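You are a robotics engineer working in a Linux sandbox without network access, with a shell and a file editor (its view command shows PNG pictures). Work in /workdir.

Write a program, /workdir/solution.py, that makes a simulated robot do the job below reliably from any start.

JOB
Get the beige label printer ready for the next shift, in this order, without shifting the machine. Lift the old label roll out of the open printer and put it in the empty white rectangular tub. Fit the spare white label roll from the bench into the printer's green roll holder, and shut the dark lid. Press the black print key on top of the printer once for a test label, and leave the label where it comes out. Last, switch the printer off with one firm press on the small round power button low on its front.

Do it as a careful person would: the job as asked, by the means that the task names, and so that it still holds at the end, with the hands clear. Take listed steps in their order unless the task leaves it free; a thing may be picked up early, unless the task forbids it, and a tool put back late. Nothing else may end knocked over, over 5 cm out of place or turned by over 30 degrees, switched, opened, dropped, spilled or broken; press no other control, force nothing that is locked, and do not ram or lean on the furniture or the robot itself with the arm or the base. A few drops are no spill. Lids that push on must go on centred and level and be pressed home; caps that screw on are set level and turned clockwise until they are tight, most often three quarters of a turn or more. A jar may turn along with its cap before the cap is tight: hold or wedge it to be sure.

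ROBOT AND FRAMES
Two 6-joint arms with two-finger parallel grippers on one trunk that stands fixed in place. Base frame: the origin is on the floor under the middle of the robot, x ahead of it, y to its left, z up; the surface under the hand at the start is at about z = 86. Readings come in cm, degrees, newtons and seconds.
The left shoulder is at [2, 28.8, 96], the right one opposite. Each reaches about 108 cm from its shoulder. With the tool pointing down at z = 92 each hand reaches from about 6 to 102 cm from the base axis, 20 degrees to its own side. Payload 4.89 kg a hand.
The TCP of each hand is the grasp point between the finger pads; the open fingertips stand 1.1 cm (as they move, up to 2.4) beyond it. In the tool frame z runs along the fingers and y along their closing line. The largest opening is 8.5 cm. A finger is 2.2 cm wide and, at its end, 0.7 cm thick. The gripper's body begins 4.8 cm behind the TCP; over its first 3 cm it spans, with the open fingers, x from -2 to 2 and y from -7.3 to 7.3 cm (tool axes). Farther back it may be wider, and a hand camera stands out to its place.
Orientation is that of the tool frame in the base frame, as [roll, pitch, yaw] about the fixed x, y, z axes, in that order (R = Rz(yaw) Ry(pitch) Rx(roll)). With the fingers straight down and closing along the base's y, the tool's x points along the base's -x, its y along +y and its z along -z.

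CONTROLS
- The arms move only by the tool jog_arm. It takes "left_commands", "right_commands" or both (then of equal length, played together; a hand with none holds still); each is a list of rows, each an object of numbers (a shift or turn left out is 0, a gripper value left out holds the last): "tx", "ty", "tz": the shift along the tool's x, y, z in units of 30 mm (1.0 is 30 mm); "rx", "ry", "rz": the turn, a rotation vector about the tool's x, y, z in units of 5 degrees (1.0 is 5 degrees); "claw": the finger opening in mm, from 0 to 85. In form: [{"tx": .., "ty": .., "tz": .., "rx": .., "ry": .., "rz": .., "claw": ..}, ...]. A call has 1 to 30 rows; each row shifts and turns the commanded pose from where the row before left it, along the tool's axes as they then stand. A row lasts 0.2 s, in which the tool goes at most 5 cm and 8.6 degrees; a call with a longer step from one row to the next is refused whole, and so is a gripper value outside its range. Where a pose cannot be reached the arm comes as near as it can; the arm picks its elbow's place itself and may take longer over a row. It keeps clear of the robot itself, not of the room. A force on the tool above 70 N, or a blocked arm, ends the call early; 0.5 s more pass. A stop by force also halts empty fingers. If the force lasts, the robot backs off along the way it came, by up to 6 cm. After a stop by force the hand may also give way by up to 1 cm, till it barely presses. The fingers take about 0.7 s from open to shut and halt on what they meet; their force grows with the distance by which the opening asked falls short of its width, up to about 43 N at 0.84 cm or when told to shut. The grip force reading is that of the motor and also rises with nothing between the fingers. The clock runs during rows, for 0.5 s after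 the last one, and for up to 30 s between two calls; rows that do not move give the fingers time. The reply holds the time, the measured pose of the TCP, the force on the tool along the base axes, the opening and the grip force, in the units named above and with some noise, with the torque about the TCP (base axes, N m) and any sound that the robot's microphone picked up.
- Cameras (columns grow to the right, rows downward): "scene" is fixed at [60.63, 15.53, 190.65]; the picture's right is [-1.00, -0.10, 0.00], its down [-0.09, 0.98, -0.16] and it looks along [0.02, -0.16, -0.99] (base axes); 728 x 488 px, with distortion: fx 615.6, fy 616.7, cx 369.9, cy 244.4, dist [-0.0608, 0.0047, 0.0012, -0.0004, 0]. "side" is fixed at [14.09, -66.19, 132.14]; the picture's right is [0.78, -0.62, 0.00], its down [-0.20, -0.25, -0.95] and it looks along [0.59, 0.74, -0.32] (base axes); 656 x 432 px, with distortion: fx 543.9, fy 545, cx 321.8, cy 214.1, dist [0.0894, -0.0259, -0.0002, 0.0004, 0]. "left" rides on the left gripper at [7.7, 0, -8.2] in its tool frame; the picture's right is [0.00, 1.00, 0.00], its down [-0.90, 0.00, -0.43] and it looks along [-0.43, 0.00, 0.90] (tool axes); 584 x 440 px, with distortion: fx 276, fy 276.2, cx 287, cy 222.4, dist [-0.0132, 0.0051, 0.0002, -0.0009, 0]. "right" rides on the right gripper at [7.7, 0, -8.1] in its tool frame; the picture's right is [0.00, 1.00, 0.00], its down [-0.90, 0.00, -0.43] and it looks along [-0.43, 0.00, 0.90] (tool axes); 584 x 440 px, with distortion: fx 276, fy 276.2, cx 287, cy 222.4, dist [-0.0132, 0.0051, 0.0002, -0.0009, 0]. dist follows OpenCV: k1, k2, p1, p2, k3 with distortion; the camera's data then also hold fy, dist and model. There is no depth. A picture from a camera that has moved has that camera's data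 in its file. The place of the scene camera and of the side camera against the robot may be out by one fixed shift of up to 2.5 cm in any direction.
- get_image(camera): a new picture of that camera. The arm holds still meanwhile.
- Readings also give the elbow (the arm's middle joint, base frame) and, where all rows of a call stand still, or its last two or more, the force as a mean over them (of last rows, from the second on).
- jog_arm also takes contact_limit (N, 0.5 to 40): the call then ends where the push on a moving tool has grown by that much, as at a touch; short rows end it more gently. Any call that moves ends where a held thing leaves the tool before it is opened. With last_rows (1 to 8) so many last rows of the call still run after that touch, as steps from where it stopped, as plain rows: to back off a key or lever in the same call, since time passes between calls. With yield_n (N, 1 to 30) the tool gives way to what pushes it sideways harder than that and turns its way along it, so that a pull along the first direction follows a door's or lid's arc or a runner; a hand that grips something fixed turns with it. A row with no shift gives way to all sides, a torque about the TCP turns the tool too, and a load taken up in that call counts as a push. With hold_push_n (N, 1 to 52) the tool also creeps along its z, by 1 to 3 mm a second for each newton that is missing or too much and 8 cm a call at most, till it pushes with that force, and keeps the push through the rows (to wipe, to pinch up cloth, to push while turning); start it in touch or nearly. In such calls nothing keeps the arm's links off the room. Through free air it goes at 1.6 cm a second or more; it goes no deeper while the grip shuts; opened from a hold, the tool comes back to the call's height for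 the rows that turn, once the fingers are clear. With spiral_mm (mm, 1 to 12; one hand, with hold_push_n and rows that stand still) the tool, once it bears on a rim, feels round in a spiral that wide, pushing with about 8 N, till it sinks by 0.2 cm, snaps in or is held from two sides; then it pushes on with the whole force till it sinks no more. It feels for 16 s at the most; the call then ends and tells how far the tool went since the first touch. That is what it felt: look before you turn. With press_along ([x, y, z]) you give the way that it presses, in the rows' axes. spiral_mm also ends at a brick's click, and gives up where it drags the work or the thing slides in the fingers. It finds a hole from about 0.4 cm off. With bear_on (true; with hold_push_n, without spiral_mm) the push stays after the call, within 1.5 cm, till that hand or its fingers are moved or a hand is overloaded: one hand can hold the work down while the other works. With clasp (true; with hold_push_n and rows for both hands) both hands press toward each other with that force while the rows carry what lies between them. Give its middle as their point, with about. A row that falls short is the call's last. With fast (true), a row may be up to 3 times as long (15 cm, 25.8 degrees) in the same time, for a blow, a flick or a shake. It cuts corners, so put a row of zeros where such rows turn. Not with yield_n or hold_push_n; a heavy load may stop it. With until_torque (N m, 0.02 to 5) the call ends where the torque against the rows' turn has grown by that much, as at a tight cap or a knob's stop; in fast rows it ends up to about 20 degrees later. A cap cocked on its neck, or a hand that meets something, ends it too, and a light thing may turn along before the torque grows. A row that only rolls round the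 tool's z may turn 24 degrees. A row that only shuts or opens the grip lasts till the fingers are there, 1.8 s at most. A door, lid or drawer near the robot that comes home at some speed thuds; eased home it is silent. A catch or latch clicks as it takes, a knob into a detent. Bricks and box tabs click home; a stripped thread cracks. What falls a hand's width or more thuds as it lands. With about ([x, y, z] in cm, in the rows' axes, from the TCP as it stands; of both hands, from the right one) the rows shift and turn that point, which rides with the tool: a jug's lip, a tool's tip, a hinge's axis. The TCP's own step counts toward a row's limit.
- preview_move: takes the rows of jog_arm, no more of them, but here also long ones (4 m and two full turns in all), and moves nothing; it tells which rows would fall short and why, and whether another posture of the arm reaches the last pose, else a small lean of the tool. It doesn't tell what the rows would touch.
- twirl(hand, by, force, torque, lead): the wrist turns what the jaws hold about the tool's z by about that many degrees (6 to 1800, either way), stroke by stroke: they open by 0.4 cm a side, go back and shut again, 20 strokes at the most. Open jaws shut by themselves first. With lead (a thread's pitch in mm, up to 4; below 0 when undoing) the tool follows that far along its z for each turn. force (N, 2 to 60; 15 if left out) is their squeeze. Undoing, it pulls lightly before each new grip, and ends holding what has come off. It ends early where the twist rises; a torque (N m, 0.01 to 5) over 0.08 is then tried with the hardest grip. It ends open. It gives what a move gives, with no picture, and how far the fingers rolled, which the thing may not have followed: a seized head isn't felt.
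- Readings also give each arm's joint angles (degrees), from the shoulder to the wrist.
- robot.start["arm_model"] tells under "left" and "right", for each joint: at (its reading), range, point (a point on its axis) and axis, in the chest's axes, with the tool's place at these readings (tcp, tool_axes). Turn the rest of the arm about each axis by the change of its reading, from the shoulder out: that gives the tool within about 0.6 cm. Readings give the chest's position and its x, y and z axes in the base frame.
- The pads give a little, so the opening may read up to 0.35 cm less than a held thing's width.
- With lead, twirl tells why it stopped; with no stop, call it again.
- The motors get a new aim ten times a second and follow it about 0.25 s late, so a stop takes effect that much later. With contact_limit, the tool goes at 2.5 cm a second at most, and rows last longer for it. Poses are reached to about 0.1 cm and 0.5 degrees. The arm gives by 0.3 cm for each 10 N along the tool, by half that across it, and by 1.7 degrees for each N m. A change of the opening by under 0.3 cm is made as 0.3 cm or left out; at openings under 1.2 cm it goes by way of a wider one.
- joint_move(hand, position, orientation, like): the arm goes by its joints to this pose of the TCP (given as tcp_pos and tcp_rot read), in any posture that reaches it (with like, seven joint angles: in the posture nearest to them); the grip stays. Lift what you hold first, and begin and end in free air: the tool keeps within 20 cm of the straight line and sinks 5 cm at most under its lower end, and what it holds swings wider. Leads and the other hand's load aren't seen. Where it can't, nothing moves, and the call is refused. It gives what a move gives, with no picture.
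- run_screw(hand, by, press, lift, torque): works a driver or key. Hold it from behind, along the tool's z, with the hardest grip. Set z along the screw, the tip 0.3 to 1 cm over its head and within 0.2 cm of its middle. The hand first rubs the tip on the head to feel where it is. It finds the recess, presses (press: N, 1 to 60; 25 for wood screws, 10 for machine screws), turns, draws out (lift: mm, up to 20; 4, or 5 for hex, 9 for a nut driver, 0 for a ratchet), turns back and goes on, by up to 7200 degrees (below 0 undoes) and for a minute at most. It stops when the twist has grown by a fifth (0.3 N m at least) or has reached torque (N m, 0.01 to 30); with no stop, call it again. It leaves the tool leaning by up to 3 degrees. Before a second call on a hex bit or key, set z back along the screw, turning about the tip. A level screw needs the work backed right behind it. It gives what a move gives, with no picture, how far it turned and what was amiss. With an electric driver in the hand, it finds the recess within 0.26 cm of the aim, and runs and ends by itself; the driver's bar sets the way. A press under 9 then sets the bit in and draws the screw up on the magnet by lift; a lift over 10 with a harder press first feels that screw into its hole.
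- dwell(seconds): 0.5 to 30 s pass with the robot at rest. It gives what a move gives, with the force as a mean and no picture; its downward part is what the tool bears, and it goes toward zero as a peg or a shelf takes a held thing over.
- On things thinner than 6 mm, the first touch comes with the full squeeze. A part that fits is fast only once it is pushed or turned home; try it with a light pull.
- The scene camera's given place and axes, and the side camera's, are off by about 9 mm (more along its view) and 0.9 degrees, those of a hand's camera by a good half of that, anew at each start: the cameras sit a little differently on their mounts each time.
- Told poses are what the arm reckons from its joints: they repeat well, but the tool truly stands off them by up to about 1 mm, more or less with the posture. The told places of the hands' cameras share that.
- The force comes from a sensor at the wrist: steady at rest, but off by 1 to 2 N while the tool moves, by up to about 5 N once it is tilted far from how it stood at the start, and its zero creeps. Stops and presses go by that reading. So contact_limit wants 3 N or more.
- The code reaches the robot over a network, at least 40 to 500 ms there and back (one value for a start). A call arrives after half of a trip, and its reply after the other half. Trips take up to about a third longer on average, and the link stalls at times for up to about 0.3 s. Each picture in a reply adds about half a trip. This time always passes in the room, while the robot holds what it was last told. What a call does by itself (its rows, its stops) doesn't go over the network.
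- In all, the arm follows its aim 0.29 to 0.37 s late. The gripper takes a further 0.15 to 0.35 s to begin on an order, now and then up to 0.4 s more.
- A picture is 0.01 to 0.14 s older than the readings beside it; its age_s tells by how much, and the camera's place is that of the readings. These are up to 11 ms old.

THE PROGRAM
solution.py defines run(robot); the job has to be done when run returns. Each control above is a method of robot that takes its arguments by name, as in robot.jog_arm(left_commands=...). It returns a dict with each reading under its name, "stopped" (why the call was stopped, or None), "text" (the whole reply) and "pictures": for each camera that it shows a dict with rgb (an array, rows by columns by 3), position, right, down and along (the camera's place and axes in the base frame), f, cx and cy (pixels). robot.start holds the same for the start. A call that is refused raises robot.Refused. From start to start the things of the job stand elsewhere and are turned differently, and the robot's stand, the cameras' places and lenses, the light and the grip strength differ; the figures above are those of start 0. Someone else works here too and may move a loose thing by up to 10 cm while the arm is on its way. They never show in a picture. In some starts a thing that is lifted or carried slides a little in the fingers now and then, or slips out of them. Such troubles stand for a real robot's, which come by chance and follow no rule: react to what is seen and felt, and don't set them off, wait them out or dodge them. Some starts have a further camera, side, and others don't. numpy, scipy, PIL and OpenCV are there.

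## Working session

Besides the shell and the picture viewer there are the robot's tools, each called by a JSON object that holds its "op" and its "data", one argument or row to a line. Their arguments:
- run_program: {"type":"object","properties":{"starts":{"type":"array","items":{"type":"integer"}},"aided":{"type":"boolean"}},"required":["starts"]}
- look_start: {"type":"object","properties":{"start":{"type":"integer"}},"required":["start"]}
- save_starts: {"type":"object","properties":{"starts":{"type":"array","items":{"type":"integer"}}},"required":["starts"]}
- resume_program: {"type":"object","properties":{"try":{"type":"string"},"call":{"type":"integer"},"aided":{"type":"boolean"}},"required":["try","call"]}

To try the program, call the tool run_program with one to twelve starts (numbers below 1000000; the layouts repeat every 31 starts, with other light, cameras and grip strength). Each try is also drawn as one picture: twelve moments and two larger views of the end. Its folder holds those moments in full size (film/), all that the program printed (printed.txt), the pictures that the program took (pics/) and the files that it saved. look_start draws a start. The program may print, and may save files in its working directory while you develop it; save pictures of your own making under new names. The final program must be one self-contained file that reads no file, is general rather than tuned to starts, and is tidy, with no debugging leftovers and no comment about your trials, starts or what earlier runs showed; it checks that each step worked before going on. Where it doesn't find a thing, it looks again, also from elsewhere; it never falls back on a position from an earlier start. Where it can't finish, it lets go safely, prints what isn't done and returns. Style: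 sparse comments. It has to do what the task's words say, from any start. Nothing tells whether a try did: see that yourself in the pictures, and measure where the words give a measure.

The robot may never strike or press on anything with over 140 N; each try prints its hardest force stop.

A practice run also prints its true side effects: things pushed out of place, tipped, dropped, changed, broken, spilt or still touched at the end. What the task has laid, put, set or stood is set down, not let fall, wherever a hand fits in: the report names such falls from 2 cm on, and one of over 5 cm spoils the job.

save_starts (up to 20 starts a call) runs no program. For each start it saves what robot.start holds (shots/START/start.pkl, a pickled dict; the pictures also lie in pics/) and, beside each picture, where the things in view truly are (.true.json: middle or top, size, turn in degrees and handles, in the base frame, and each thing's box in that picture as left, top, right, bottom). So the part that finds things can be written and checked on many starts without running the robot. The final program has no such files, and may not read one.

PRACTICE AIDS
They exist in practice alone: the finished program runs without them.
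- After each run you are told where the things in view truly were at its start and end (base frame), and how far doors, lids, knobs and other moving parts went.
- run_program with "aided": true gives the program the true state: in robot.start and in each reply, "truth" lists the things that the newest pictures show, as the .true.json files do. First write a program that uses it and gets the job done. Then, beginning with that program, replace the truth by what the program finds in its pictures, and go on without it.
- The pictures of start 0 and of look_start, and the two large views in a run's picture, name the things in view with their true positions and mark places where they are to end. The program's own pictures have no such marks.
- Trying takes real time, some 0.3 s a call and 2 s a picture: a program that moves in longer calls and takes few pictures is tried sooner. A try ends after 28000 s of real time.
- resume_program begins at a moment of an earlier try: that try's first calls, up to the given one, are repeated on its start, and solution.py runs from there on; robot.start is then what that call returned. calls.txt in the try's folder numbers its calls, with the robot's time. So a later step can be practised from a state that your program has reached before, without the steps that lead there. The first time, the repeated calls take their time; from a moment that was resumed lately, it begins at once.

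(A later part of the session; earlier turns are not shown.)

{"op": "run_program", "data": {
  "starts": [2],
  "aided": true
}}

```text
start 2: the program ran to its end; ended at 258 s after 150 calls; force stops 0; side effects: none; picture: runs/016_start2/film.png
truly, at the start (base frame, cm): label roll middle [84.7, 10.0, 90.4], turned -90.0 degrees; sorting tub top [63.9, -21.3, 86.2], turned -177.0 degrees; label roll middle [67.3, 26.0, 89.5], turned -90.0 degrees; printer lid middle [91.7, 10.0, 102.6], turned to 78.0 degrees (shut 0.0, open 105.0); print key middle [75.5, 6.0, 94.7], slid to -0.0 (shut 0.0, open 0.2); printer power key middle [73.5, 6.0, 88.5], slid to -0.0 (shut 0.0, open 0.2); label printer middle [82.2, 10.0, 90.7], turned -90.0 degrees; sorting tub middle [63.9, -21.3, 88.0], turned -177.0 degrees
truly, at the end (base frame, cm): label roll middle [63.9, -21.4, 89.9], turned -87.0 degrees; sorting tub top [63.9, -21.3, 86.2], turned -177.0 degrees; label roll middle [84.8, 10.0, 90.3], turned -90.0 degrees; printer lid middle [85.1, 10.0, 95.6], turned to -0.0 degrees (shut 0.0, open 105.0); print key middle [75.5, 6.0, 94.7], slid to -0.0 (shut 0.0, open 0.2); printer power key middle [73.5, 6.0, 88.5], slid to -0.0 (shut 0.0, open 0.2); label printer middle [82.2, 10.0, 90.7], turned -90.0 degrees; sponge middle [45.0, -52.0, 87.6]; sorting tub middle [63.9, -21.3, 88.0], turned -177.0 degrees
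truly, parts that move: printer lid turns from 0 (shut) to 105 (open) degrees: 78 at the start, -0 to 78 on the way, -0 at the end; print key slides from 0 (shut) to 2 (open) mm: -0 at the start, -0 to -0 on the way, -0 at the end; printer power key slides from 0 (shut) to 2 (open) mm: -0 at the start, -0 to -0 on the way, -0 at the end; power strip switch turns from -12 (shut) to 12 (open) degrees: 12 at the start, 12 to 12 on the way, 12 at the end
The printer is ready and switched off.
```

```bash
cd /workdir && cat runs/016_start2/log.txt | cut -c1-220
```

```text
== calibrate_cameras t 0.0 call 0
   calibrate: [-0.12 -0.16  0.53 -0.62  0.38  0.33 85.98]
   calibrate: [-0.36 -0.6   0.82 -0.43  0.32 -0.13 85.97]
== survey t 21.6 call 16
   find_printer: [84.36  9.85 85.97 -0.81] s0.42 | [ 49.18 -17.43  85.97  41.52] s0.02
   find_printer: [88.28 14.55 85.97 -0.36] s0.36 | [88.65 21.7  85.97 -7.65] s0.08
 v11 #19 left [ 76.52   9.92 119.65] | roll [84.7, 10.0, 90.4] -90.0;  tub [63.9, -21.3, 86.2] -177.0; roll [67.3, 26.0, 89.5] -90.0; nter [82.2, 10.0, 90.7] -90.0
   find_printer: [84.75  9.87 85.97 -0.29] s0.40 | [112.85   7.3   85.97  70.03] s0.01
   find_rolls: [67.12 26.34 89.47  0.   -1.   -0.05] s0.54 | [ 44.1  -50.73  89.47  -0.99   0.01   0.11] s0.48
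   find_rolls: [69.72 27.47 89.47 -0.33 -0.87  0.36] s0.47 | [31.2  10.63 89.47 -0.01  0.5   0.87] s0.34
 v12 #22 left [ 68.89  31.3  104.78] | 
 v13 #25 left [ 68.9   21.3  104.69] | 
   find_rolls: [67.33 26.01 89.59  0.01  1.    0.  ] s0.54 | [73.03 42.47 95.9   0.02 -0.64 -0.77] s0.14
== remove_old_roll t 44.2 call 26
   find_tub: [ 63.25 -21.07  85.97 181.9 ] s0.64 | [93.88  9.66 85.97 -1.12] s0.00
   find_tub: [ 66.48 -18.94  85.97 183.55] s0.41 | [28.35 15.64 85.97 90.67] s0.00
 v14 #30 right [ 64.07 -21.05 105.41] | 
   find_tub: [ 64.04 -21.35  85.97 182.98] s0.89 | [ 98.13 -60.19  85.97  73.64] s0.00
 v15 #35 right [ 78.28   9.91 106.5 ] | 
   find_printer: [84.81  9.86 85.97 -0.22] s0.55 | [82.65 19.82 85.97 21.89] s0.01
 v16 #41 right [ 77.49  14.24 104.67] | 
 v17 #44 right [ 85.09   4.86 104.89] | 
   find_rolls: [84.72  9.99 90.43 -0.    1.    0.02] s0.42 | [100.65  30.36  94.08  -0.     0.61   0.79] s0.19
   choose: [84.06  9.86 93.96] z[ 0.41 -0.   -0.91] y[0. 1. 0.] [0.77 0.   3.58] 6.2
  #48 t68.6 right 1 [] -> [85.09, 4.86, 104.88] F[-0.2, 0.5, 0.3] w7.64  
  #51 t75.0 right 13 [6] -> [84.03, 9.86, 93.91] F[-1.4, 1.4, -0.5] w7.6  
  #52 t77.0 right 1 [] -> [84.03, 9.86, 93.94] F[-1.4, 1.2, 0.2] w6.2  
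  #54 t80.2 right 7 [9] -> [84.0, 9.9, 96.89] F[-1.2, 1.3, -2.9] w6.2  
 v18 #57 right [ 67.93 -21.32 105.45] | roll [67.5, -21.3, 101.9] -90.0
   find_tub: [ 63.87 -21.34  85.97 183.01] s0.98 | [ 98.01 -56.59  85.97 -23.32] s0.00
   choose: [ 64.01 -21.33  93.53] z[ 0.17  0.01 -0.98] y[-0.05  1.    0.  ] [0.77 0.   3.58] 6.2
  #60 t93.4 right 18 [6] -> [64.05, -21.37, 94.23] F[-0.7, 0.2, -1.3] w6.2  
  #61 t96.3 right 18 [4] -> [63.99, -21.37, 93.58] F[-0.5, 0.7, -1.6] w6.2 stopped in row 11 (right hand): the force on the t 
  #62 t97.7 right 1 [] -> [63.99, -21.37, 93.59] F[-0.4, 0.5, 0.5] w7.68  
 v19 #67 right [ 65.67 -16.34 104.65] | roll [63.9, -21.4, 89.9] -87.0
 v20 #70 right [ 65.76 -26.34 104.67] | 
   find_rolls: [ 63.92 -21.44  89.95  -0.04   1.    -0.01] s0.42 | [ 97.83 -29.64  98.17  -0.24  -0.21  -0.95] s0.17
 v21 #73 right [ 64.78 -21.37 105.47] | 
   find_tub: [ 64.   -21.36  85.97 182.95] s0.93 | [ 98.37 -60.09  85.97  60.73] s0.00
== fit_spare_roll t 114.8 call 74
 v22 #78 left [ 81.04   9.87 106.32] | 
   find_printer: [84.71 10.02 85.97  0.09] s0.63 | [ 88.87  -8.09  85.97 -50.9 ] s0.03
 v23 #81 left [ 69.1   30.91 104.73] | 
 v24 #84 left [ 69.19  21.02 104.68] | 
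   find_rolls: [67.35 26.03 89.51 -0.01 -1.   -0.  ] s0.56 | [82.01 27.02 91.61 -0.82 -0.03 -0.58] s0.16
   choose: [67.03 26.03 93.03] z[ 0.17 -0.   -0.98] y[0.01 1.   0.  ] [0.28 0.   3.47] 6.2
  #86 t131.2 left 1 [] -> [69.19, 21.03, 104.67] F[-0.2, 0.3, 0.5] w7.64  
 v25 #89 left [67.03 26.02 99.01] | 
   fit_roll: [67.24 26.02 89.57 -0.01 -1.    0.  ] s0.65
  #90 t138.2 left 13 [6] -> [67.01, 26.03, 93.01] F[0.3, -0.4, 0.6] w7.64  
  #91 t140.2 left 1 [] -> [67.01, 26.02, 93.01] F[0.2, -0.1, 0.6] w6.2  
  #93 t143.4 left 7 [9] -> [67.02, 26.02, 96.01] F[-0.1, -1.0, -1.7] w6.2  
   choose: [84.39 10.02 93.83] z[ 0.17  0.   -0.98] y[-0.  1.  0.] [0.28 0.   3.47] 6.2
  #96 t153.1 left 19 [6] -> [84.47, 9.99, 94.49] F[0.4, -0.6, -1.4] w6.2  
  #97 t155.9 left 18 [4] -> [84.47, 9.97, 93.82] F[-0.4, -0.8, -1.6] w6.2 stopped in row 11 (left hand): the force on the to 
  #98 t157.3 left 1 [] -> [84.47, 9.97, 93.84] F[0.7, -0.6, 0.5] w7.68  
 v26 #103 left [ 84.98  15.05 104.82] | roll [84.8, 10.0, 90.3] -90.0
 v27 #106 left [ 84.92   5.04 104.73] | 
   find_rolls: [84.73  9.98 90.42  0.    1.    0.  ] s0.54 | [91.21 12.78 90.81  0.85 -0.02  0.53] s0.25
== shut_lid t 165.3 call 106
  #107 t170.3 left 1 [] -> [84.92, 5.05, 104.7] F[-0.1, -0.2, 1.1] w0.0  
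 v28 #112 left [ 80.95   9.96 106.25] | 
   find_printer: [84.71  9.99 85.97  0.03] s0.64 | [82.2  15.3  85.97 -9.75] s0.02
  #115 t190.4 left 23 [12] -> [79.12, 10.01, 101.35] F[0.6, -1.0, 1.4] w0.0  
  #116 t192.6 left 7 [8] -> [79.05, 10.04, 99.38] F[0.7, -1.4, 0.9] w0.0  
  #117 t195.5 left 14 [6] -> [78.92, 10.01, 98.78] F[0.9, -1.7, 1.9] w0.0 stopped in row 11 (left hand): the force on the to 
 v29 #121 left [ 80.94   9.97 106.26] | 
   find_printer: [84.71 10.01 85.97  0.11] s0.62 | [82.24 15.14 85.97 -9.24] s0.01
   darker_than_panel: 30 0.53
== print_label t 199.1 call 121
  #122 t201.3 left 1 [] -> [80.95, 9.95, 106.24] F[-0.2, -0.4, 0.4] w0.0  
 v30 #126 left [ 80.95   9.96 106.24] | 
   find_printer: [84.71 10.   85.97  0.07] s0.61 | [83.84 18.69 85.97 12.85] s0.01
   darker_than_panel: 40 0.81
  #128 t208.5 left 2 [6] -> [76.13, 5.99, 98.14] F[0.2, -0.6, 0.4] w0.0  
  #129 t214.1 left 26 [5, 3] -> [76.19, 5.96, 98.54] F[-0.1, -0.3, 0.5] w0.0  click
 v31 #133 left [ 80.95   9.98 106.27] | 
   find_printer: [84.71  9.98 85.97 -0.  ] s0.63 | [81.92 16.01 85.97 -9.52] s0.03
   darker_than_panel: 40 0.10
== switch_off t 218.8 call 133
  #134 t221.1 left 1 [] -> [80.95, 9.98, 106.27] F[-0.1, -1.3, 0.2] w0.0  
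 v32 #138 left [ 80.95   9.98 106.28] | 
   find_printer: [84.71  9.98 85.97 -0.01] s0.60 | [81.93 16.   85.97 -9.58] s0.02
   darker_than_panel: 10 -0.12
  #141 t236.2 left 7 [6] -> [69.91, 4.71, 89.21] F[0.8, -0.3, 1.7] w0.0  
  #142 t237.4 left 2 [6] -> [70.45, 4.81, 89.21] F[1.0, -0.4, 1.3] w0.0  
  #143 t243.0 left 25 [5, 3] -> [70.03, 4.73, 89.21] F[1.1, -0.3, 1.7] w0.0  click
 v33 #148 left [ 80.84  10.09 106.19] | 
   find_printer: [84.72  9.95 85.97 -0.1 ] s0.57 | [83.61 20.14 85.97 15.27] s0.01
   darker_than_panel: 10 1.26
real time 467.62398314476013 cpu 36.93149155
```

View /workdir/runs/016_start2/film.png

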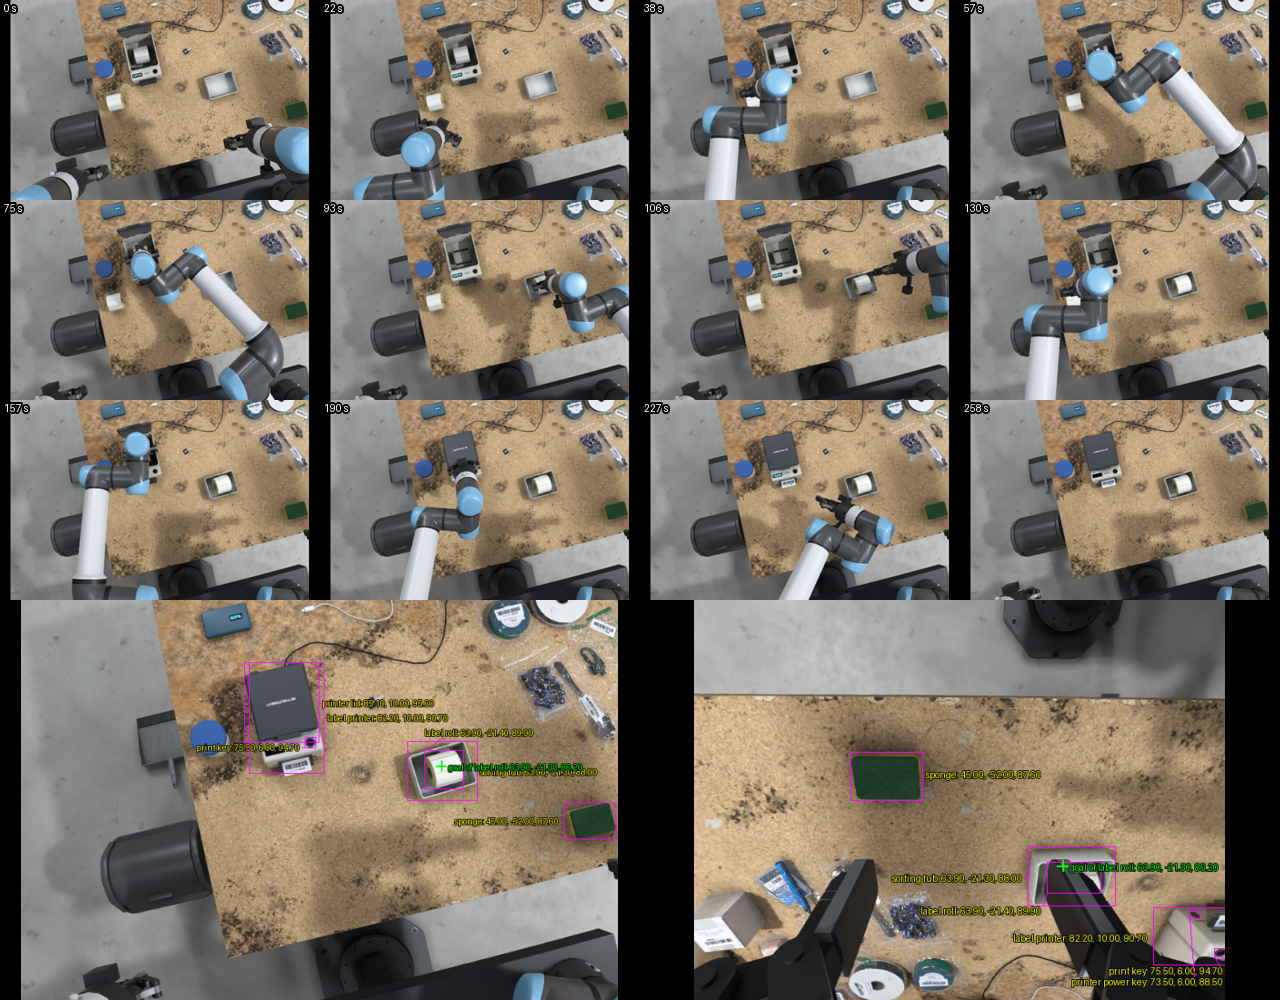

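{"op": "run_program", "data": {
  "starts": [11,27,29,30,31,32,33,34,35,36,37,38],
  "aided": true
}}

```text
start 11: the program ran to its end; ended at 289 s after 181 calls; force stops 0; side effects: none; picture: runs/017_start11/film.png
truly, at the start (base frame, cm): label roll middle [79.7, 15.0, 90.4], turned -90.0 degrees; sorting tub top [66.5, -8.9, 86.2], turned 100.0 degrees; label roll middle [62.3, 31.0, 89.5], turned -90.0 degrees; printer lid middle [86.7, 15.0, 102.6], turned to 78.0 degrees (shut 0.0, open 105.0); print key middle [70.5, 11.0, 94.7], slid to -0.0 (shut 0.0, open 0.2); printer power key middle [68.5, 11.0, 88.5], slid to -0.0 (shut 0.0, open 0.2); label printer middle [77.2, 15.0, 90.7], turned -90.0 degrees
truly, at the end (base frame, cm): label roll middle [66.1, -8.9, 89.9], turned -81.0 degrees; sorting tub top [66.5, -8.9, 86.2], turned 100.0 degrees; label roll middle [79.7, 15.0, 90.3], turned -90.0 degrees; printer lid middle [80.1, 15.0, 95.6], turned to -0.0 degrees (shut 0.0, open 105.0); print key middle [70.5, 11.0, 94.7], slid to -0.0 (shut 0.0, open 0.2); printer power key middle [68.5, 11.0, 88.5], slid to -0.0 (shut 0.0, open 0.2); label printer middle [77.2, 15.0, 90.7], turned -90.0 degrees; sponge middle [40.0, -47.0, 87.6]; bagged spoon middle [68.5, -54.9, 86.7], turned -70.0 degrees; bag of air fittings middle [72.0, -45.0, 87.5], turned -75.0 degrees; jar lid middle [77.0, 32.0, 93.1], turned -90.0 degrees
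truly, parts that move: printer lid turns from 0 (shut) to 105 (open) degrees: 78 at the start, -0 to 78 on the way, -0 at the end; print key slides from 0 (shut) to 2 (open) mm: -0 at the start, -0 to -0 on the way, -0 at the end; printer power key slides from 0 (shut) to 2 (open) mm: -0 at the start, -0 to -0 on the way, -0 at the end; spray bottle trigger turns from 0 (shut) to 20 (open) degrees: -0 at the start, -0 to -0 on the way, -0 at the end; power strip switch turns from -12 (shut) to 12 (open) degrees: 12 at the start, 12 to 12 on the way, 12 at the end
Trouble: the roll slipped out of the fingers.
The printer is ready and switched off.

start 27: the program ran to its end; ended at 278 s after 149 calls; force stops 0; side effects: none; picture: runs/017_start27/film.png
truly, at the start (base frame, cm): label roll middle [84.7, 10.0, 90.4], turned -90.0 degrees; sorting tub top [68.2, -16.0, 86.2], turned -148.0 degrees; label roll middle [67.3, 26.0, 89.5], turned -90.0 degrees; printer lid middle [91.7, 10.0, 102.6], turned to 78.0 degrees (shut 0.0, open 105.0); print key middle [75.5, 6.0, 94.7], slid to -0.0 (shut 0.0, open 0.2); printer power key middle [73.5, 6.0, 88.5], slid to -0.0 (shut 0.0, open 0.2); label printer middle [82.2, 10.0, 90.7], turned -90.0 degrees
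truly, at the end (base frame, cm): label roll middle [68.3, -16.1, 89.9], turned -59.0 degrees; sorting tub top [68.2, -16.0, 86.2], turned -148.0 degrees; label roll middle [84.7, 9.9, 90.3], turned -90.0 degrees; printer lid middle [85.1, 10.0, 95.6], turned to -0.0 degrees (shut 0.0, open 105.0); print key middle [75.5, 6.0, 94.7], slid to -0.0 (shut 0.0, open 0.2); printer power key middle [73.5, 6.0, 88.5], slid to -0.0 (shut 0.0, open 0.2); label printer middle [82.2, 10.0, 90.7], turned -90.0 degrees; sponge middle [45.0, -52.0, 87.6]
truly, parts that move: printer lid turns from 0 (shut) to 105 (open) degrees: 78 at the start, -0 to 78 on the way, -0 at the end; print key slides from 0 (shut) to 2 (open) mm: -0 at the start, -0 to -0 on the way, -0 at the end; printer power key slides from 0 (shut) to 2 (open) mm: -0 at the start, -0 to -0 on the way, -0 at the end; spray bottle trigger turns from 0 (shut) to 20 (open) degrees: -0 at the start, -0 to -0 on the way, -0 at the end; power strip switch turns from -12 (shut) to 12 (open) degrees: 12 at the start, 12 to 12 on the way, 12 at the end
The printer is ready and switched off.

start 29: the program ran to its end; ended at 242 s after 146 calls; force stops 0; side effects: none; picture: runs/017_start29/film.png
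truly, at the start (base frame, cm): label roll middle [79.7, 10.0, 90.4], turned -90.0 degrees; sorting tub top [55.5, -34.2, 86.2], turned -44.0 degrees; label roll middle [62.3, 26.0, 89.5], turned -90.0 degrees; printer lid middle [86.7, 10.0, 102.6], turned to 78.0 degrees (shut 0.0, open 105.0); print key middle [70.5, 6.0, 94.7], slid to -0.0 (shut 0.0, open 0.2); printer power key middle [68.5, 6.0, 88.5], slid to -0.0 (shut 0.0, open 0.2); label printer middle [77.2, 10.0, 90.7], turned -90.0 degrees
truly, at the end (base frame, cm): label roll middle [54.7, -35.0, 90.0], turned -44.0 degrees; sorting tub top [55.5, -34.2, 86.2], turned -44.0 degrees; label roll middle [79.7, 9.9, 90.3], turned -90.0 degrees; printer lid middle [80.1, 10.0, 95.6], turned to -0.0 degrees (shut 0.0, open 105.0); print key middle [70.5, 6.0, 94.7], slid to -0.0 (shut 0.0, open 0.2); printer power key middle [68.5, 6.0, 88.5], slid to -0.0 (shut 0.0, open 0.2); label printer middle [77.2, 10.0, 90.7], turned -90.0 degrees; sponge middle [40.0, -52.0, 87.6]; sorting tub middle [55.5, -34.2, 88.0], turned -44.0 degrees; bagged spoon middle [68.4, -60.0, 86.7], turned -70.0 degrees; bag of air fittings middle [71.9, -50.0, 87.5], turned -75.0 degrees
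truly, parts that move: printer lid turns from 0 (shut) to 105 (open) degrees: 78 at the start, -0 to 78 on the way, -0 at the end; print key slides from 0 (shut) to 2 (open) mm: -0 at the start, -0 to -0 on the way, -0 at the end; printer power key slides from 0 (shut) to 2 (open) mm: -0 at the start, -0 to -0 on the way, -0 at the end; power strip switch turns from -12 (shut) to 12 (open) degrees: 12 at the start, 12 to 12 on the way, 12 at the end; top left drawer slides from 0 (shut) to 420 (open) mm: 0 at the start, 0 to 0 on the way, 0 at the end; second left drawer slides from 0 (shut) to 420 (open) mm: 0 at the start, 0 to 0 on the way, 0 at the end
The printer is ready and switched off.

start 30: the program ran to its end; ended at 250 s after 148 calls; force stops 0; side effects: none; picture: runs/017_start30/film.png
truly, at the start (base frame, cm): label roll middle [84.7, 10.0, 90.4], turned -90.0 degrees; sorting tub top [68.7, -10.6, 86.2], turned -27.0 degrees; label roll middle [67.3, 26.0, 89.5], turned -90.0 degrees; printer lid middle [91.7, 10.0, 102.6], turned to 78.0 degrees (shut 0.0, open 105.0); print key middle [75.5, 6.0, 94.7], slid to -0.0 (shut 0.0, open 0.2); printer power key middle [73.5, 6.0, 88.5], slid to -0.0 (shut 0.0, open 0.2); label printer middle [82.2, 10.0, 90.7], turned -90.0 degrees; jar lid middle [82.0, 27.0, 93.1], turned -90.0 degrees
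truly, at the end (base frame, cm): label roll middle [69.1, -10.7, 90.0], turned -31.0 degrees; sorting tub top [69.2, -10.8, 86.2], turned -32.0 degrees; label roll middle [84.7, 9.9, 90.3], turned -90.0 degrees; printer lid middle [85.1, 10.0, 95.6], turned to -0.0 degrees (shut 0.0, open 105.0); print key middle [75.5, 6.0, 94.7], slid to -0.0 (shut 0.0, open 0.2); printer power key middle [73.5, 6.0, 88.5], slid to -0.0 (shut 0.0, open 0.2); label printer middle [82.2, 10.0, 90.7], turned -90.0 degrees; sponge middle [45.0, -52.0, 87.6]
truly, parts that move: printer lid turns from 0 (shut) to 105 (open) degrees: 78 at the start, -0 to 78 on the way, -0 at the end; print key slides from 0 (shut) to 2 (open) mm: -0 at the start, -0 to -0 on the way, -0 at the end; printer power key slides from 0 (shut) to 2 (open) mm: -0 at the start, -0 to -0 on the way, -0 at the end; power strip switch turns from -12 (shut) to 12 (open) degrees: 12 at the start, 12 to 12 on the way, 12 at the end; spray bottle trigger turns from 0 (shut) to 20 (open) degrees: -0 at the start, -0 to -0 on the way, -0 at the end; top left drawer slides from 0 (shut) to 420 (open) mm: 0 at the start, 0 to 0 on the way, 0 at the end
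The printer is ready and switched off.

start 31: the program ran to its end; ended at 347 s after 174 calls; force stops 0; side effects: none; picture: runs/017_start31/film.png
truly, at the start (base frame, cm): label roll middle [84.7, 10.0, 90.4], turned -90.0 degrees; sorting tub top [71.6, -26.7, 86.2], turned -12.0 degrees; label roll middle [67.3, 26.0, 89.5], turned -90.0 degrees; printer lid middle [91.7, 10.0, 102.6], turned to 78.0 degrees (shut 0.0, open 105.0); print key middle [75.5, 6.0, 94.7], slid to -0.0 (shut 0.0, open 0.2); printer power key middle [73.5, 6.0, 88.5], slid to -0.0 (shut 0.0, open 0.2); label printer middle [82.2, 10.0, 90.7], turned -90.0 degrees
truly, at the end (base frame, cm): label roll middle [71.6, -26.8, 89.9], turned -102.0 degrees; sorting tub top [71.6, -26.7, 86.2], turned -12.0 degrees; label roll middle [84.7, 10.0, 90.3], turned -90.0 degrees; printer lid middle [85.1, 10.0, 95.6], turned to -0.0 degrees (shut 0.0, open 105.0); print key middle [75.5, 6.0, 94.7], slid to -0.0 (shut 0.0, open 0.2); printer power key middle [73.5, 6.0, 88.5], slid to -0.0 (shut 0.0, open 0.2); label printer middle [82.2, 10.0, 90.7], turned -90.0 degrees; sponge middle [45.0, -52.0, 87.6]
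truly, parts that move: printer lid turns from 0 (shut) to 105 (open) degrees: 78 at the start, -0 to 78 on the way, -0 at the end; print key slides from 0 (shut) to 2 (open) mm: -0 at the start, -0 to -0 on the way, -0 at the end; printer power key slides from 0 (shut) to 2 (open) mm: -0 at the start, -0 to -0 on the way, -0 at the end; spray bottle trigger turns from 0 (shut) to 20 (open) degrees: -0 at the start, -0 to -0 on the way, -0 at the end; power strip switch turns from -12 (shut) to 12 (open) degrees: 12 at the start, 12 to 12 on the way, 12 at the end
Trouble: the roll slipped out of the fingers.
The printer is ready and switched off.

start 32: the program ran to its end; ended at 239 s after 147 calls; force stops 0; side effects: none; picture: runs/017_start32/film.png
truly, at the start (base frame, cm): label roll middle [79.7, 15.0, 90.4], turned -90.0 degrees; sorting tub top [57.6, -10.1, 86.2], turned 176.0 degrees; label roll middle [62.3, 31.0, 89.5], turned -90.0 degrees; printer lid middle [86.7, 15.0, 102.6], turned to 78.0 degrees (shut 0.0, open 105.0); print key middle [70.5, 11.0, 94.7], slid to -0.0 (shut 0.0, open 0.2); printer power key middle [68.5, 11.0, 88.5], slid to -0.0 (shut 0.0, open 0.2); label printer middle [77.2, 15.0, 90.7], turned -90.0 degrees; sorting tub middle [57.6, -10.1, 88.0], turned 176.0 degrees
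truly, at the end (base frame, cm): label roll middle [58.3, -10.1, 89.9], turned -94.0 degrees; sorting tub top [57.6, -10.1, 86.2], turned 176.0 degrees; label roll middle [79.7, 14.9, 90.3], turned -90.0 degrees; printer lid middle [80.1, 15.0, 95.6], turned to -0.0 degrees (shut 0.0, open 105.0); print key middle [70.5, 11.0, 94.7], slid to -0.0 (shut 0.0, open 0.2); label printer middle [77.2, 15.0, 90.7], turned -90.0 degrees; sponge middle [40.0, -47.0, 87.6]; bagged spoon middle [68.4, -55.0, 86.7], turned -70.0 degrees; bag of air fittings middle [71.9, -45.0, 87.5], turned -75.0 degrees; jar lid middle [77.0, 32.0, 93.1], turned -90.0 degrees
truly, parts that move: printer lid turns from 0 (shut) to 105 (open) degrees: 78 at the start, -0 to 78 on the way, -0 at the end; print key slides from 0 (shut) to 2 (open) mm: -0 at the start, -0 to -0 on the way, -0 at the end; printer power key slides from 0 (shut) to 2 (open) mm: -0 at the start, -0 to -0 on the way, -0 at the end; spray bottle trigger turns from 0 (shut) to 20 (open) degrees: -0 at the start, -0 to -0 on the way, -0 at the end; power strip switch turns from -12 (shut) to 12 (open) degrees: 12 at the start, 12 to 12 on the way, 12 at the end; top left drawer slides from 0 (shut) to 420 (open) mm: 0 at the start, 0 to 0 on the way, 0 at the end
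The printer is ready and switched off.

start 33: the program ran to its end; ended at 267 s after 159 calls; force stops 0; side effects: none; picture: runs/017_start33/film.png
truly, at the start (base frame, cm): label roll middle [84.7, 10.0, 90.4], turned -90.0 degrees; sorting tub top [63.9, -21.3, 86.2], turned -177.0 degrees; label roll middle [67.3, 26.0, 89.5], turned -90.0 degrees; printer lid middle [91.7, 10.0, 102.6], turned to 78.0 degrees (shut 0.0, open 105.0); print key middle [75.5, 6.0, 94.7], slid to -0.0 (shut 0.0, open 0.2); printer power key middle [73.5, 6.0, 88.5], slid to -0.0 (shut 0.0, open 0.2); label printer middle [82.2, 10.0, 90.7], turned -90.0 degrees
truly, at the end (base frame, cm): label roll middle [64.0, -21.2, 89.9], turned -87.0 degrees; sorting tub top [63.9, -21.3, 86.2], turned -177.0 degrees; label roll middle [84.7, 9.9, 90.3], turned -90.0 degrees; printer lid middle [85.1, 10.0, 95.6], turned to -0.0 degrees (shut 0.0, open 105.0); print key middle [75.5, 6.0, 94.7], slid to -0.0 (shut 0.0, open 0.2); printer power key middle [73.5, 6.0, 88.5], slid to -0.0 (shut 0.0, open 0.2); label printer middle [82.2, 10.0, 90.7], turned -90.0 degrees; sponge middle [45.0, -52.0, 87.6]; sorting tub middle [63.9, -21.3, 88.0], turned -177.0 degrees
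truly, parts that move: printer lid turns from 0 (shut) to 105 (open) degrees: 78 at the start, -0 to 78 on the way, -0 at the end; print key slides from 0 (shut) to 2 (open) mm: -0 at the start, -0 to -0 on the way, -0 at the end; printer power key slides from 0 (shut) to 2 (open) mm: -0 at the start, -0 to -0 on the way, -0 at the end; power strip switch turns from -12 (shut) to 12 (open) degrees: 12 at the start, 12 to 12 on the way, 12 at the end
The printer is ready and switched off.

start 34: the program ran to its end; ended at 282 s after 179 calls; force stops 0; side effects: none; picture: runs/017_start34/film.png
truly, at the start (base frame, cm): label roll middle [79.7, 5.0, 90.4], turned -90.0 degrees; sorting tub top [75.4, -34.8, 86.2], turned 4.0 degrees; label roll middle [62.3, 21.0, 89.5], turned -90.0 degrees; printer lid middle [86.7, 5.0, 102.6], turned to 78.0 degrees (shut 0.0, open 105.0); print key middle [70.5, 1.0, 94.7], slid to -0.0 (shut 0.0, open 0.2); printer power key middle [68.5, 1.0, 88.5], slid to -0.0 (shut 0.0, open 0.2); label printer middle [77.2, 5.0, 90.7], turned -90.0 degrees
truly, at the end (base frame, cm): label roll middle [74.9, -34.8, 89.9], turned -87.0 degrees; sorting tub top [75.4, -34.8, 86.2], turned 3.0 degrees; label roll middle [79.7, 4.8, 90.3], turned -90.0 degrees; printer lid middle [80.1, 5.0, 95.6], turned to -0.0 degrees (shut 0.0, open 105.0); print key middle [70.5, 1.0, 94.7], slid to -0.0 (shut 0.0, open 0.2); printer power key middle [68.5, 1.0, 88.5], slid to -0.0 (shut 0.0, open 0.2); label printer middle [77.2, 5.0, 90.7], turned -90.0 degrees; sponge middle [40.0, -57.0, 87.6]
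truly, parts that move: printer lid turns from 0 (shut) to 105 (open) degrees: 78 at the start, -0 to 78 on the way, -0 at the end; print key slides from 0 (shut) to 2 (open) mm: -0 at the start, -0 to -0 on the way, -0 at the end; printer power key slides from 0 (shut) to 2 (open) mm: -0 at the start, -0 to -0 on the way, -0 at the end; spray bottle trigger turns from 0 (shut) to 20 (open) degrees: -0 at the start, -0 to -0 on the way, -0 at the end; power strip switch turns from -12 (shut) to 12 (open) degrees: 12 at the start, 12 to 12 on the way, 12 at the end; cam lock turns from 0 (shut) to 90 (open) degrees: -0 at the start, -0 to -0 on the way, -0 at the end; lock box door turns from 0 (shut) to 120 (open) degrees: 0 at the start, 0 to 0 on the way, 0 at the end
The printer is ready and switched off.

start 35: the program ran to its end; ended at 259 s after 149 calls; force stops 0; side effects: none; picture: runs/017_start35/film.png
truly, at the start (base frame, cm): label roll middle [84.7, 15.0, 90.4], turned -90.0 degrees; sorting tub top [74.4, -11.4, 86.2], turned 85.0 degrees; label roll middle [67.3, 31.0, 89.5], turned -90.0 degrees; printer lid middle [91.7, 15.0, 102.6], turned to 78.0 degrees (shut 0.0, open 105.0); print key middle [75.5, 11.0, 94.7], slid to -0.0 (shut 0.0, open 0.2); printer power key middle [73.5, 11.0, 88.5], slid to -0.0 (shut 0.0, open 0.2); label printer middle [82.2, 15.0, 90.7], turned -90.0 degrees
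truly, at the end (base frame, cm): label roll middle [73.7, -11.4, 90.0], turned -95.0 degrees; label roll middle [84.7, 15.0, 90.3], turned -90.0 degrees; printer lid middle [85.1, 15.0, 95.6], turned to -0.0 degrees (shut 0.0, open 105.0); print key middle [75.5, 11.0, 94.7], slid to -0.0 (shut 0.0, open 0.2); printer power key middle [73.5, 11.0, 88.5], slid to -0.0 (shut 0.0, open 0.2); label printer middle [82.2, 15.0, 90.7], turned -90.0 degrees; sponge middle [45.0, -47.0, 87.6]
truly, parts that move: printer lid turns from 0 (shut) to 105 (open) degrees: 78 at the start, -0 to 78 on the way, -0 at the end; print key slides from 0 (shut) to 2 (open) mm: -0 at the start, -0 to -0 on the way, -0 at the end; printer power key slides from 0 (shut) to 2 (open) mm: -0 at the start, -0 to -0 on the way, -0 at the end; spray bottle trigger turns from 0 (shut) to 20 (open) degrees: -0 at the start, -0 to -0 on the way, -0 at the end; power strip switch turns from -12 (shut) to 12 (open) degrees: 12 at the start, 12 to 12 on the way, 12 at the end; top left drawer slides from 0 (shut) to 420 (open) mm: 0 at the start, 0 to 0 on the way, 0 at the end
The printer is ready and switched off.

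start 36: the program ran to its end; ended at 244 s after 142 calls; force stops 0; side effects: none; picture: runs/017_start36/film.png
truly, at the start (base frame, cm): label roll middle [79.7, 10.0, 90.4], turned -90.0 degrees; sorting tub top [64.5, -10.4, 86.2], turned 102.0 degrees; label roll middle [62.3, 26.0, 89.5], turned -90.0 degrees; printer lid middle [86.7, 10.0, 102.6], turned to 78.0 degrees (shut 0.0, open 105.0); print key middle [70.5, 6.0, 94.7], slid to -0.0 (shut 0.0, open 0.2); printer power key middle [68.5, 6.0, 88.5], slid to -0.0 (shut 0.0, open 0.2); label printer middle [77.2, 10.0, 90.7], turned -90.0 degrees; sorting tub middle [64.5, -10.4, 88.0], turned 102.0 degrees
truly, at the end (base frame, cm): label roll middle [63.5, -10.6, 90.0], turned -78.0 degrees; sorting tub top [64.5, -10.4, 86.2], turned 102.0 degrees; label roll middle [79.7, 10.0, 90.3], turned -90.0 degrees; printer lid middle [80.1, 10.0, 95.6], turned to -0.0 degrees (shut 0.0, open 105.0); print key middle [70.5, 6.0, 94.7], slid to -0.0 (shut 0.0, open 0.2); printer power key middle [68.5, 6.0, 88.5], slid to -0.0 (shut 0.0, open 0.2); label printer middle [77.2, 10.0, 90.7], turned -90.0 degrees; sponge middle [40.0, -52.0, 87.6]; bagged spoon middle [68.4, -60.0, 86.7], turned -70.0 degrees; bag of air fittings middle [71.9, -50.0, 87.5], turned -75.0 degrees
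truly, parts that move: printer lid turns from 0 (shut) to 105 (open) degrees: 78 at the start, -0 to 78 on the way, -0 at the end; print key slides from 0 (shut) to 2 (open) mm: -0 at the start, -0 to -0 on the way, -0 at the end; printer power key slides from 0 (shut) to 2 (open) mm: -0 at the start, -0 to -0 on the way, -0 at the end; power strip switch turns from -12 (shut) to 12 (open) degrees: 12 at the start, 12 to 12 on the way, 12 at the end; top left drawer slides from 0 (shut) to 420 (open) mm: 0 at the start, 0 to 0 on the way, 0 at the end; second left drawer slides from 0 (shut) to 420 (open) mm: 0 at the start, 0 to 0 on the way, 0 at the end
The printer is ready and switched off.

start 37: the program ran to its end; ended at 239 s after 142 calls; force stops 0; side effects: none; picture: runs/017_start37/film.png
truly, at the start (base frame, cm): label roll middle [79.7, 5.0, 90.4], turned -90.0 degrees; sorting tub top [62.2, -26.5, 86.2], turned 10.0 degrees; label roll middle [62.3, 21.0, 89.5], turned -90.0 degrees; printer lid middle [86.7, 5.0, 102.6], turned to 78.0 degrees (shut 0.0, open 105.0); print key middle [70.5, 1.0, 94.7], slid to -0.0 (shut 0.0, open 0.2); printer power key middle [68.5, 1.0, 88.5], slid to -0.0 (shut 0.0, open 0.2); label printer middle [77.2, 5.0, 90.7], turned -90.0 degrees
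truly, at the end (base frame, cm): label roll middle [61.6, -26.6, 89.9], turned -80.0 degrees; sorting tub top [62.2, -26.5, 86.2], turned 10.0 degrees; label roll middle [79.7, 5.0, 90.3], turned -90.0 degrees; printer lid middle [80.1, 5.0, 95.6], turned to -0.0 degrees (shut 0.0, open 105.0); print key middle [70.5, 1.0, 94.7], slid to -0.0 (shut 0.0, open 0.2); printer power key middle [68.5, 1.0, 88.5], slid to -0.0 (shut 0.0, open 0.2); label printer middle [77.2, 5.0, 90.7], turned -90.0 degrees; sponge middle [40.0, -57.0, 87.6]; sorting tub middle [62.2, -26.5, 88.0], turned 10.0 degrees
truly, parts that move: printer lid turns from 0 (shut) to 105 (open) degrees: 78 at the start, -0 to 78 on the way, -0 at the end; print key slides from 0 (shut) to 2 (open) mm: -0 at the start, -0 to -0 on the way, -0 at the end; printer power key slides from 0 (shut) to 2 (open) mm: -0 at the start, -0 to -0 on the way, -0 at the end; power strip switch turns from -12 (shut) to 12 (open) degrees: 12 at the start, 12 to 12 on the way, 12 at the end
The printer is ready and switched off.

start 38: the program ran to its end; ended at 245 s after 149 calls; force stops 0; side effects: none; picture: runs/017_start38/film.png
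truly, at the start (base frame, cm): label roll middle [84.7, 10.0, 90.4], turned -90.0 degrees; sorting tub top [71.5, -18.5, 86.2], turned -146.0 degrees; label roll middle [67.3, 26.0, 89.5], turned -90.0 degrees; printer lid middle [91.7, 10.0, 102.6], turned to 78.0 degrees (shut 0.0, open 105.0); print key middle [75.5, 6.0, 94.7], slid to -0.0 (shut 0.0, open 0.2); printer power key middle [73.5, 6.0, 88.5], slid to -0.0 (shut 0.0, open 0.2); label printer middle [82.2, 10.0, 90.7], turned -90.0 degrees; jar lid middle [82.0, 27.0, 93.1], turned -90.0 degrees
truly, at the end (base frame, cm): label roll middle [71.6, -18.5, 89.9], turned -56.0 degrees; sorting tub top [71.5, -18.5, 86.2], turned -146.0 degrees; label roll middle [84.7, 10.0, 90.3], turned -90.0 degrees; printer lid middle [85.1, 10.0, 95.6], turned to -0.0 degrees (shut 0.0, open 105.0); print key middle [75.5, 6.0, 94.7], slid to -0.0 (shut 0.0, open 0.2); printer power key middle [73.5, 6.0, 88.5], slid to -0.0 (shut 0.0, open 0.2); label printer middle [82.2, 10.0, 90.7], turned -90.0 degrees; sponge middle [45.0, -52.0, 87.6]
truly, parts that move: printer lid turns from 0 (shut) to 105 (open) degrees: 78 at the start, -0 to 78 on the way, -0 at the end; print key slides from 0 (shut) to 2 (open) mm: -0 at the start, -0 to -0 on the way, -0 at the end; printer power key slides from 0 (shut) to 2 (open) mm: -0 at the start, -0 to -0 on the way, -0 at the end; spray bottle trigger turns from 0 (shut) to 20 (open) degrees: -0 at the start, -0 to -0 on the way, -0 at the end; power strip switch turns from -12 (shut) to 12 (open) degrees: 12 at the start, 12 to 12 on the way, 12 at the end; top left drawer slides from 0 (shut) to 420 (open) mm: 0 at the start, 0 to 0 on the way, 0 at the end; second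 left drawer slides from 0 (shut) to 420 (open) mm: 0 at the start, 0 to 0 on the way, 0 at the end
The printer is ready and switched off.
```

```bash
cd /workdir && cat > dev/lg.sh <<'E'
#!/bin/sh
# lg.sh run from to : a stretch of a run's log, compact
awk "/== $2/{p=1} /== $3/{p=0} p" /workdir/runs/$1/log.txt | sed 's/stopped in row/STOP/; s/ (\(left\|right\) hand): the force on the t.*//; s/   */ /g' | cut -c1-${4:-150}
E
chmod +x dev/lg.sh; dev/lg.sh 017_start11 remove_old fit_spare; echo; echo; dev/lg.sh 017_start31 remove_old shut_lid
```

```text
== remove_old_roll t 43.7 call 27
 find_tub: [65.82 -9.61 86.06 99.08] s0.81 | [33.68 44.89 86.06 88.95] s0.00
 find_tub: [ 67.87 -10.97 86.06 101.09] s0.43 | [ 80.5 47.57 86.06 180.07] s0.00
 v14 #31 right [ 66.84 -9.6 105.49] | 
 find_tub: [ 66.56 -8.96 86.06 279.21] s0.96 | [ 87.92 26.12 86.06 257.02] s0.00
 v15 #35 right [ 74.64 14.96 106.57] | 
 find_printer: [79.78 14.81 86.06 -0.48] s0.63 | [ 80.52 9.72 86.06 -30.34] s0.05
 v16 #41 right [ 72.58 19.26 104.76] | 
 v17 #44 right [ 80.08 9.89 104.87] | 
 find_rolls: [79.74 14.94 90.57 0. 1. 0.01] s0.41 | [88.84 12.25 89.74 -0.61 0.01 -0.79] s0.18
 choose: [79.24 14.81 94. ] z[ 0.29 -0. -0.96] y[0.01 1. 0. ] [0.52 0. 3.54] 6.2
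 #47 t64.8 right 1 [] -> [80.08, 9.91, 104.85] F[-0.5, 0.3, -1.1] w7.59 
 #50 t71.3 right 13 [6] -> [79.24, 14.8, 94.0] F[-0.6, -0.8, 1.3] w7.59 
 #51 t73.6 right 1 [] -> [79.24, 14.81, 94.03] F[-0.6, 0.1, 0.9] w6.21 
 #53 t76.9 right 7 [9] -> [79.25, 14.76, 97.0] F[-0.8, -0.3, -1.1] w6.21 
 #55 t80.7 right 19 [] -> [74.45, -2.01, 105.23] F[-0.4, 0.1, 0.7] w0.84 STOP 14 (right hand): the held thing lef thud
 !! the roll slipped out of the fingers
 #56 t82.5 right 1 [] -> [74.45, -2.0, 105.24] F[-1.0, 0.4, 0.9] w7.64 
== remove_old_roll t 83.6 call 57
 v18 #60 right [ 67.53 -8.94 105.46] | roll [76.8, 1.7, 89.6] -91.0
 find_tub: [ 66.52 -8.95 86.06 279.34] s0.96 | [ 91.74 24.57 86.06 267.03] s0.00
 v19 #64 right [ 74.72 14.8 106.66] | 
 find_printer: [79.76 14.84 86.06 -0.27] s0.64 | [ 80.51 9.7 86.06 -30.41] s0.04
 v20 #68 right [ 74.84 3.03 104.88] | 
 v21 #71 right [ 76.38 -6.97 104.83] | 
 find_rolls: [76.8 1.7 89.83 -0.02 -1. -0.03] s0.54 | [117.1 16.72 91.07 0.5 0.06 0.86] s0.17
 v22 #76 right [ 75.26 6.67 104.77] | 
 v23 #79 right [ 78.63 -3.26 104.77] | 
 find_rolls: [76.78 1.7 89.8 -0. -1. -0.01] s0.58 | [69.57 -7.13 90.89 -0.98 -0.18 -0.05] s0.28
 choose: [76.46 1.7 93.12] z[ 0.17 -0. -0.98] y[0. 1. 0.] [0.28 0. 3.47] 6.2
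 #81 t107.2 right 1 [] -> [78.63, -3.26, 104.77] F[-1.1, 0.3, -1.8] w7.64 
 v24 #84 right [76.42 1.72 99.11] | 
 fit_roll: [76.83 1.65 89.66 -0. -1. 0. ] s0.70
 #85 t114.0 right 13 [6] -> [76.51, 1.74, 93.15] F[-0.1, -0.3, 1.2] w7.64 
 #86 t116.1 right 1 [] -> [76.51, 1.74, 93.16] F[-0.2, -0.4, 1.3] w6.21 
 #88 t119.4 right 7 [9] -> [76.52, 1.72, 96.16] F[-0.7, -0.3, -1.7] w6.21 
 v25 #91 right [ 70.5 -8.86 105.49] | roll [70.0, -8.8, 100.6] -90.0
 find_tub: [66.5 -8.94 86.06 99.37] s0.97 | [ 91.3 22.82 86.06 163.66] s0.00
 choose: [66.18 -8.99 93.42] z[ 0.17 0.03 -0.98] y[-0.16 0.99 0. ] [0.28 0. 3.47] 6.2
 #94 t129.9 right 18 [6] -> [66.12, -9.0, 94.88] F[-0.7, -0.6, -1.4] w6.21 STOP 17
 #95 t131.4 right 1 [] -> [66.13, -8.99, 94.89] F[-0.8, -0.8, 0.5] w7.56 
 v26 #100 right [ 68.32 -3.99 104.71] | roll [66.1, -8.9, 89.9] -81.0
 v27 #103 right [ 68.33 -13.9 104.79] | 
 find_rolls: [66.04 -9.02 90.03 -0.15 0.99 -0.01] s0.45 | [62.44 28.03 89.44 -0.06 -0.86 0.5 ] s0.17
 v28 #106 right [ 67.45 -8.91 105.5 ] | 
 find_tub: [66.55 -8.95 86.06 99.16] s0.95 | [ 90.07 23.25 86.06 176.17] s0.00


== remove_old_roll t 55.8 call 28
 find_tub: [ 72.02 -27.68 86.02 167.12] s0.64 | [ 39.18 41.97 86.02 179.07] s0.01
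 find_tub: [ 73.59 -26.24 86.02 168.06] s0.53 | [ 28.03 18.36 86.02 181.33] s0.00
 v14 #32 right [ 73.03 -27.64 105.51] | 
 find_tub: [ 71.67 -26.83 86.02 167.82] s0.96 | [ 98.02 -60.68 86.02 58.03] s0.00
 v15 #37 right [ 79.46 9.67 106.7 ] | 
 find_printer: [84.73 9.82 86.02 -0.14] s0.67 | [ 87.96 -8.17 86.02 -50.96] s0.02
 v16 #43 right [ 77.46 14.15 104.7 ] | 
 v17 #46 right [ 85.13 4.76 104.82] | 
 find_rolls: [84.67 9.88 90.55 -0. 1. 0.01] s0.46 | [92.84 8.09 90.63 0.59 0. 0.81] s0.18
 choose: [83.97 9.83 94. ] z[ 0.41 -0. -0.91] y[0. 1. 0.] [0.77 0. 3.58] 6.2
 #50 t86.2 right 1 [] -> [85.12, 4.79, 104.82] F[1.1, -0.3, -0.4] w7.6 
 #53 t93.7 right 14 [6] -> [84.02, 9.77, 93.92] F[1.1, 1.3, 1.7] w7.6 
 #54 t96.0 right 1 [] -> [84.02, 9.78, 93.96] F[1.2, 1.2, 1.6] w6.2 
 #56 t99.8 right 7 [9] -> [83.95, 9.81, 96.96] F[1.4, 0.8, -0.6] w6.2 
 v18 #59 right [ 75.78 -26.79 105.41] | roll [75.3, -26.7, 101.9] -90.0
 find_tub: [ 71.56 -26.8 86.02 167.85] s0.98 | [ 98.36 -59.75 86.02 65.75] s0.00
 choose: [ 71.69 -26.83 93.58] z[ 0.17 -0.04 -0.98] y[0.21 0.98 0. ] [0.77 0. 3.58] 6.2
 #62 t115.3 right 19 [6] -> [71.67, -26.82, 94.34] F[1.0, 0.2, -1.3] w6.2 
 #63 t118.6 right 19 [4] -> [71.65, -26.83, 93.59] F[1.1, 0.2, -1.4] w6.2 STOP 11
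 #64 t120.4 right 1 [] -> [71.66, -26.84, 93.61] F[1.5, -0.1, 0.8] w7.6 
 v19 #69 right [ 73.43 -21.82 104.75] | roll [71.6, -26.8, 89.9] -102.0
 v20 #72 right [ 73.4 -31.8 104.69] | 
 find_rolls: [ 71.61 -26.85 90.04 0.21 0.98 0.01] s0.48 | [110.26 -33.74 92.62 -0.35 -0.09 -0.93] s0.30
 v21 #75 right [ 72.55 -26.77 105.4 ] | 
 find_tub: [ 71.68 -26.85 86.02 167.86] s0.93 | [115.24 -35.62 86.02 87.49] s0.00
== fit_spare_roll t 142.1 call 76
 v22 #79 left [ 80.9 9.86 106.31] | 
 find_printer: [84.76 9.89 86.02 -0.29] s0.57 | [94.7 24.02 86.02 59.22] s0.01
 v23 #82 left [ 69.29 30.97 104.69] | 
 v24 #85 left [ 69.2 21.04 104.7 ] | 
 find_rolls: [67.36 25.96 89.61 0.01 1. -0. ] s0.55 | [81.71 26.84 92.04 -0.81 0.01 -0.58] s0.15
 choose: [67.04 25.96 93.08] z[ 0.17 -0. -0.98] y[0.01 1. 0. ] [0.28 0. 3.47] 6.2
 #87 t160.7 left 1 [] -> [69.2, 21.05, 104.7] F[0.5, 0.0, 0.4] w7.64 
 v25 #90 left [66.98 25.97 99.03] | 
 fit_roll: [67.3 25.95 89.62 0.01 1. 0. ] s0.66
 #91 t168.9 left 13 [6] -> [67.05, 25.94, 93.1] F[0.3, -0.1, 0.0] w7.64 
 #92 t171.4 left 1 [] -> [67.05, 25.96, 93.13] F[0.4, 0.3, 0.0] w6.2 
 #94 t175.2 left 7 [9] -> [67.06, 25.99, 96.14] F[0.4, 0.0, -1.8] w6.2 
 choose: [84.44 9.89 93.88] z[ 0.17 -0. -0.98] y[0.01 1. 0. ] [0.28 0. 3.47] 6.2
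 #96 t177.6 left 20 [] -> [67.06, 25.97, 102.14] F[1.0, 0.0, -0.5] w3.08 STOP 4 (left hand): the held thing left 
 !! the roll slipped out of the fingers
 #97 t179.7 left 1 [] -> [67.05, 25.97, 102.14] F[0.5, -0.4, -0.5] w7.64 
== fit_spare_roll t 181.1 call 98
 v26 #101 left [ 80.93 9.91 106.22] | roll [67.3, 26.0, 89.5] -91.0
 find_printer: [84.73 9.93 86.02 -0.14] s0.59 | [84.29 17.67 86.02 6.3 ] s0.00
 v27 #105 left [ 68.91 30.9 104.66] | 
 v28 #108 left [ 68.9 20.98 104.77] | 
 find_rolls: [67.37 25.97 89.6 0.03 1. 0. ] s0.55 | [82.09 26.88 91.62 -0.82 -0.01 -0.58] s0.15
 choose: [67.04 25.98 93.08] z[ 0.17 -0.01 -0.98] y[0.03 1. 0. ] [0.28 0. 3.47] 6.2
 #110 t199.6 left 1 [] -> [68.89, 21.04, 104.78] F[1.0, 0.1, 0.3] w7.64 
 v29 #113 left [67.1 25.93 99.03] | 
 fit_roll: [67.31 25.99 89.62 0.03 1. 0. ] s0.66
 #114 t207.7 left 13 [6] -> [67.04, 25.95, 93.05] F[0.2, -0.1, -0.4] w7.64 
 #115 t210.2 left 1 [] -> [67.04, 25.94, 93.08] F[0.3, -0.3, -0.2] w6.24 
 #117 t213.9 left 7 [9] -> [67.03, 25.93, 96.06] F[0.3, -0.2, -2.2] w6.24 
 choose: [84.41 9.93 93.88] z[ 0.17 -0. -0.98] y[0. 1. 0.] [0.28 0. 3.47] 6.2
 #121 t225.9 left 19 [6] -> [84.51, 9.99, 94.66] F[-0.1, 0.5, -1.9] w6.24 
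 #122 t229.1 left 19 [4] -> [84.51, 10.02, 93.88] F[0.1, -0.4, -2.3] w6.24 STOP 12
 #123 t231.1 left 1 [] -> [84.49, 9.93, 93.91] F[0.4, -0.2, -0.5] w7.6 
 v30 #128 left [ 85.06 14.96 104.76] | roll [84.7, 10.0, 90.3] -90.0
 v31 #132 left [ 84.89 5.01 104.73] | 
 find_rolls: [84.72 9.91 90.44 -0. 1. -0. ] s0.53 | [90.99 12.67 91.12 0.85 -0.03 0.53] s0.23
```

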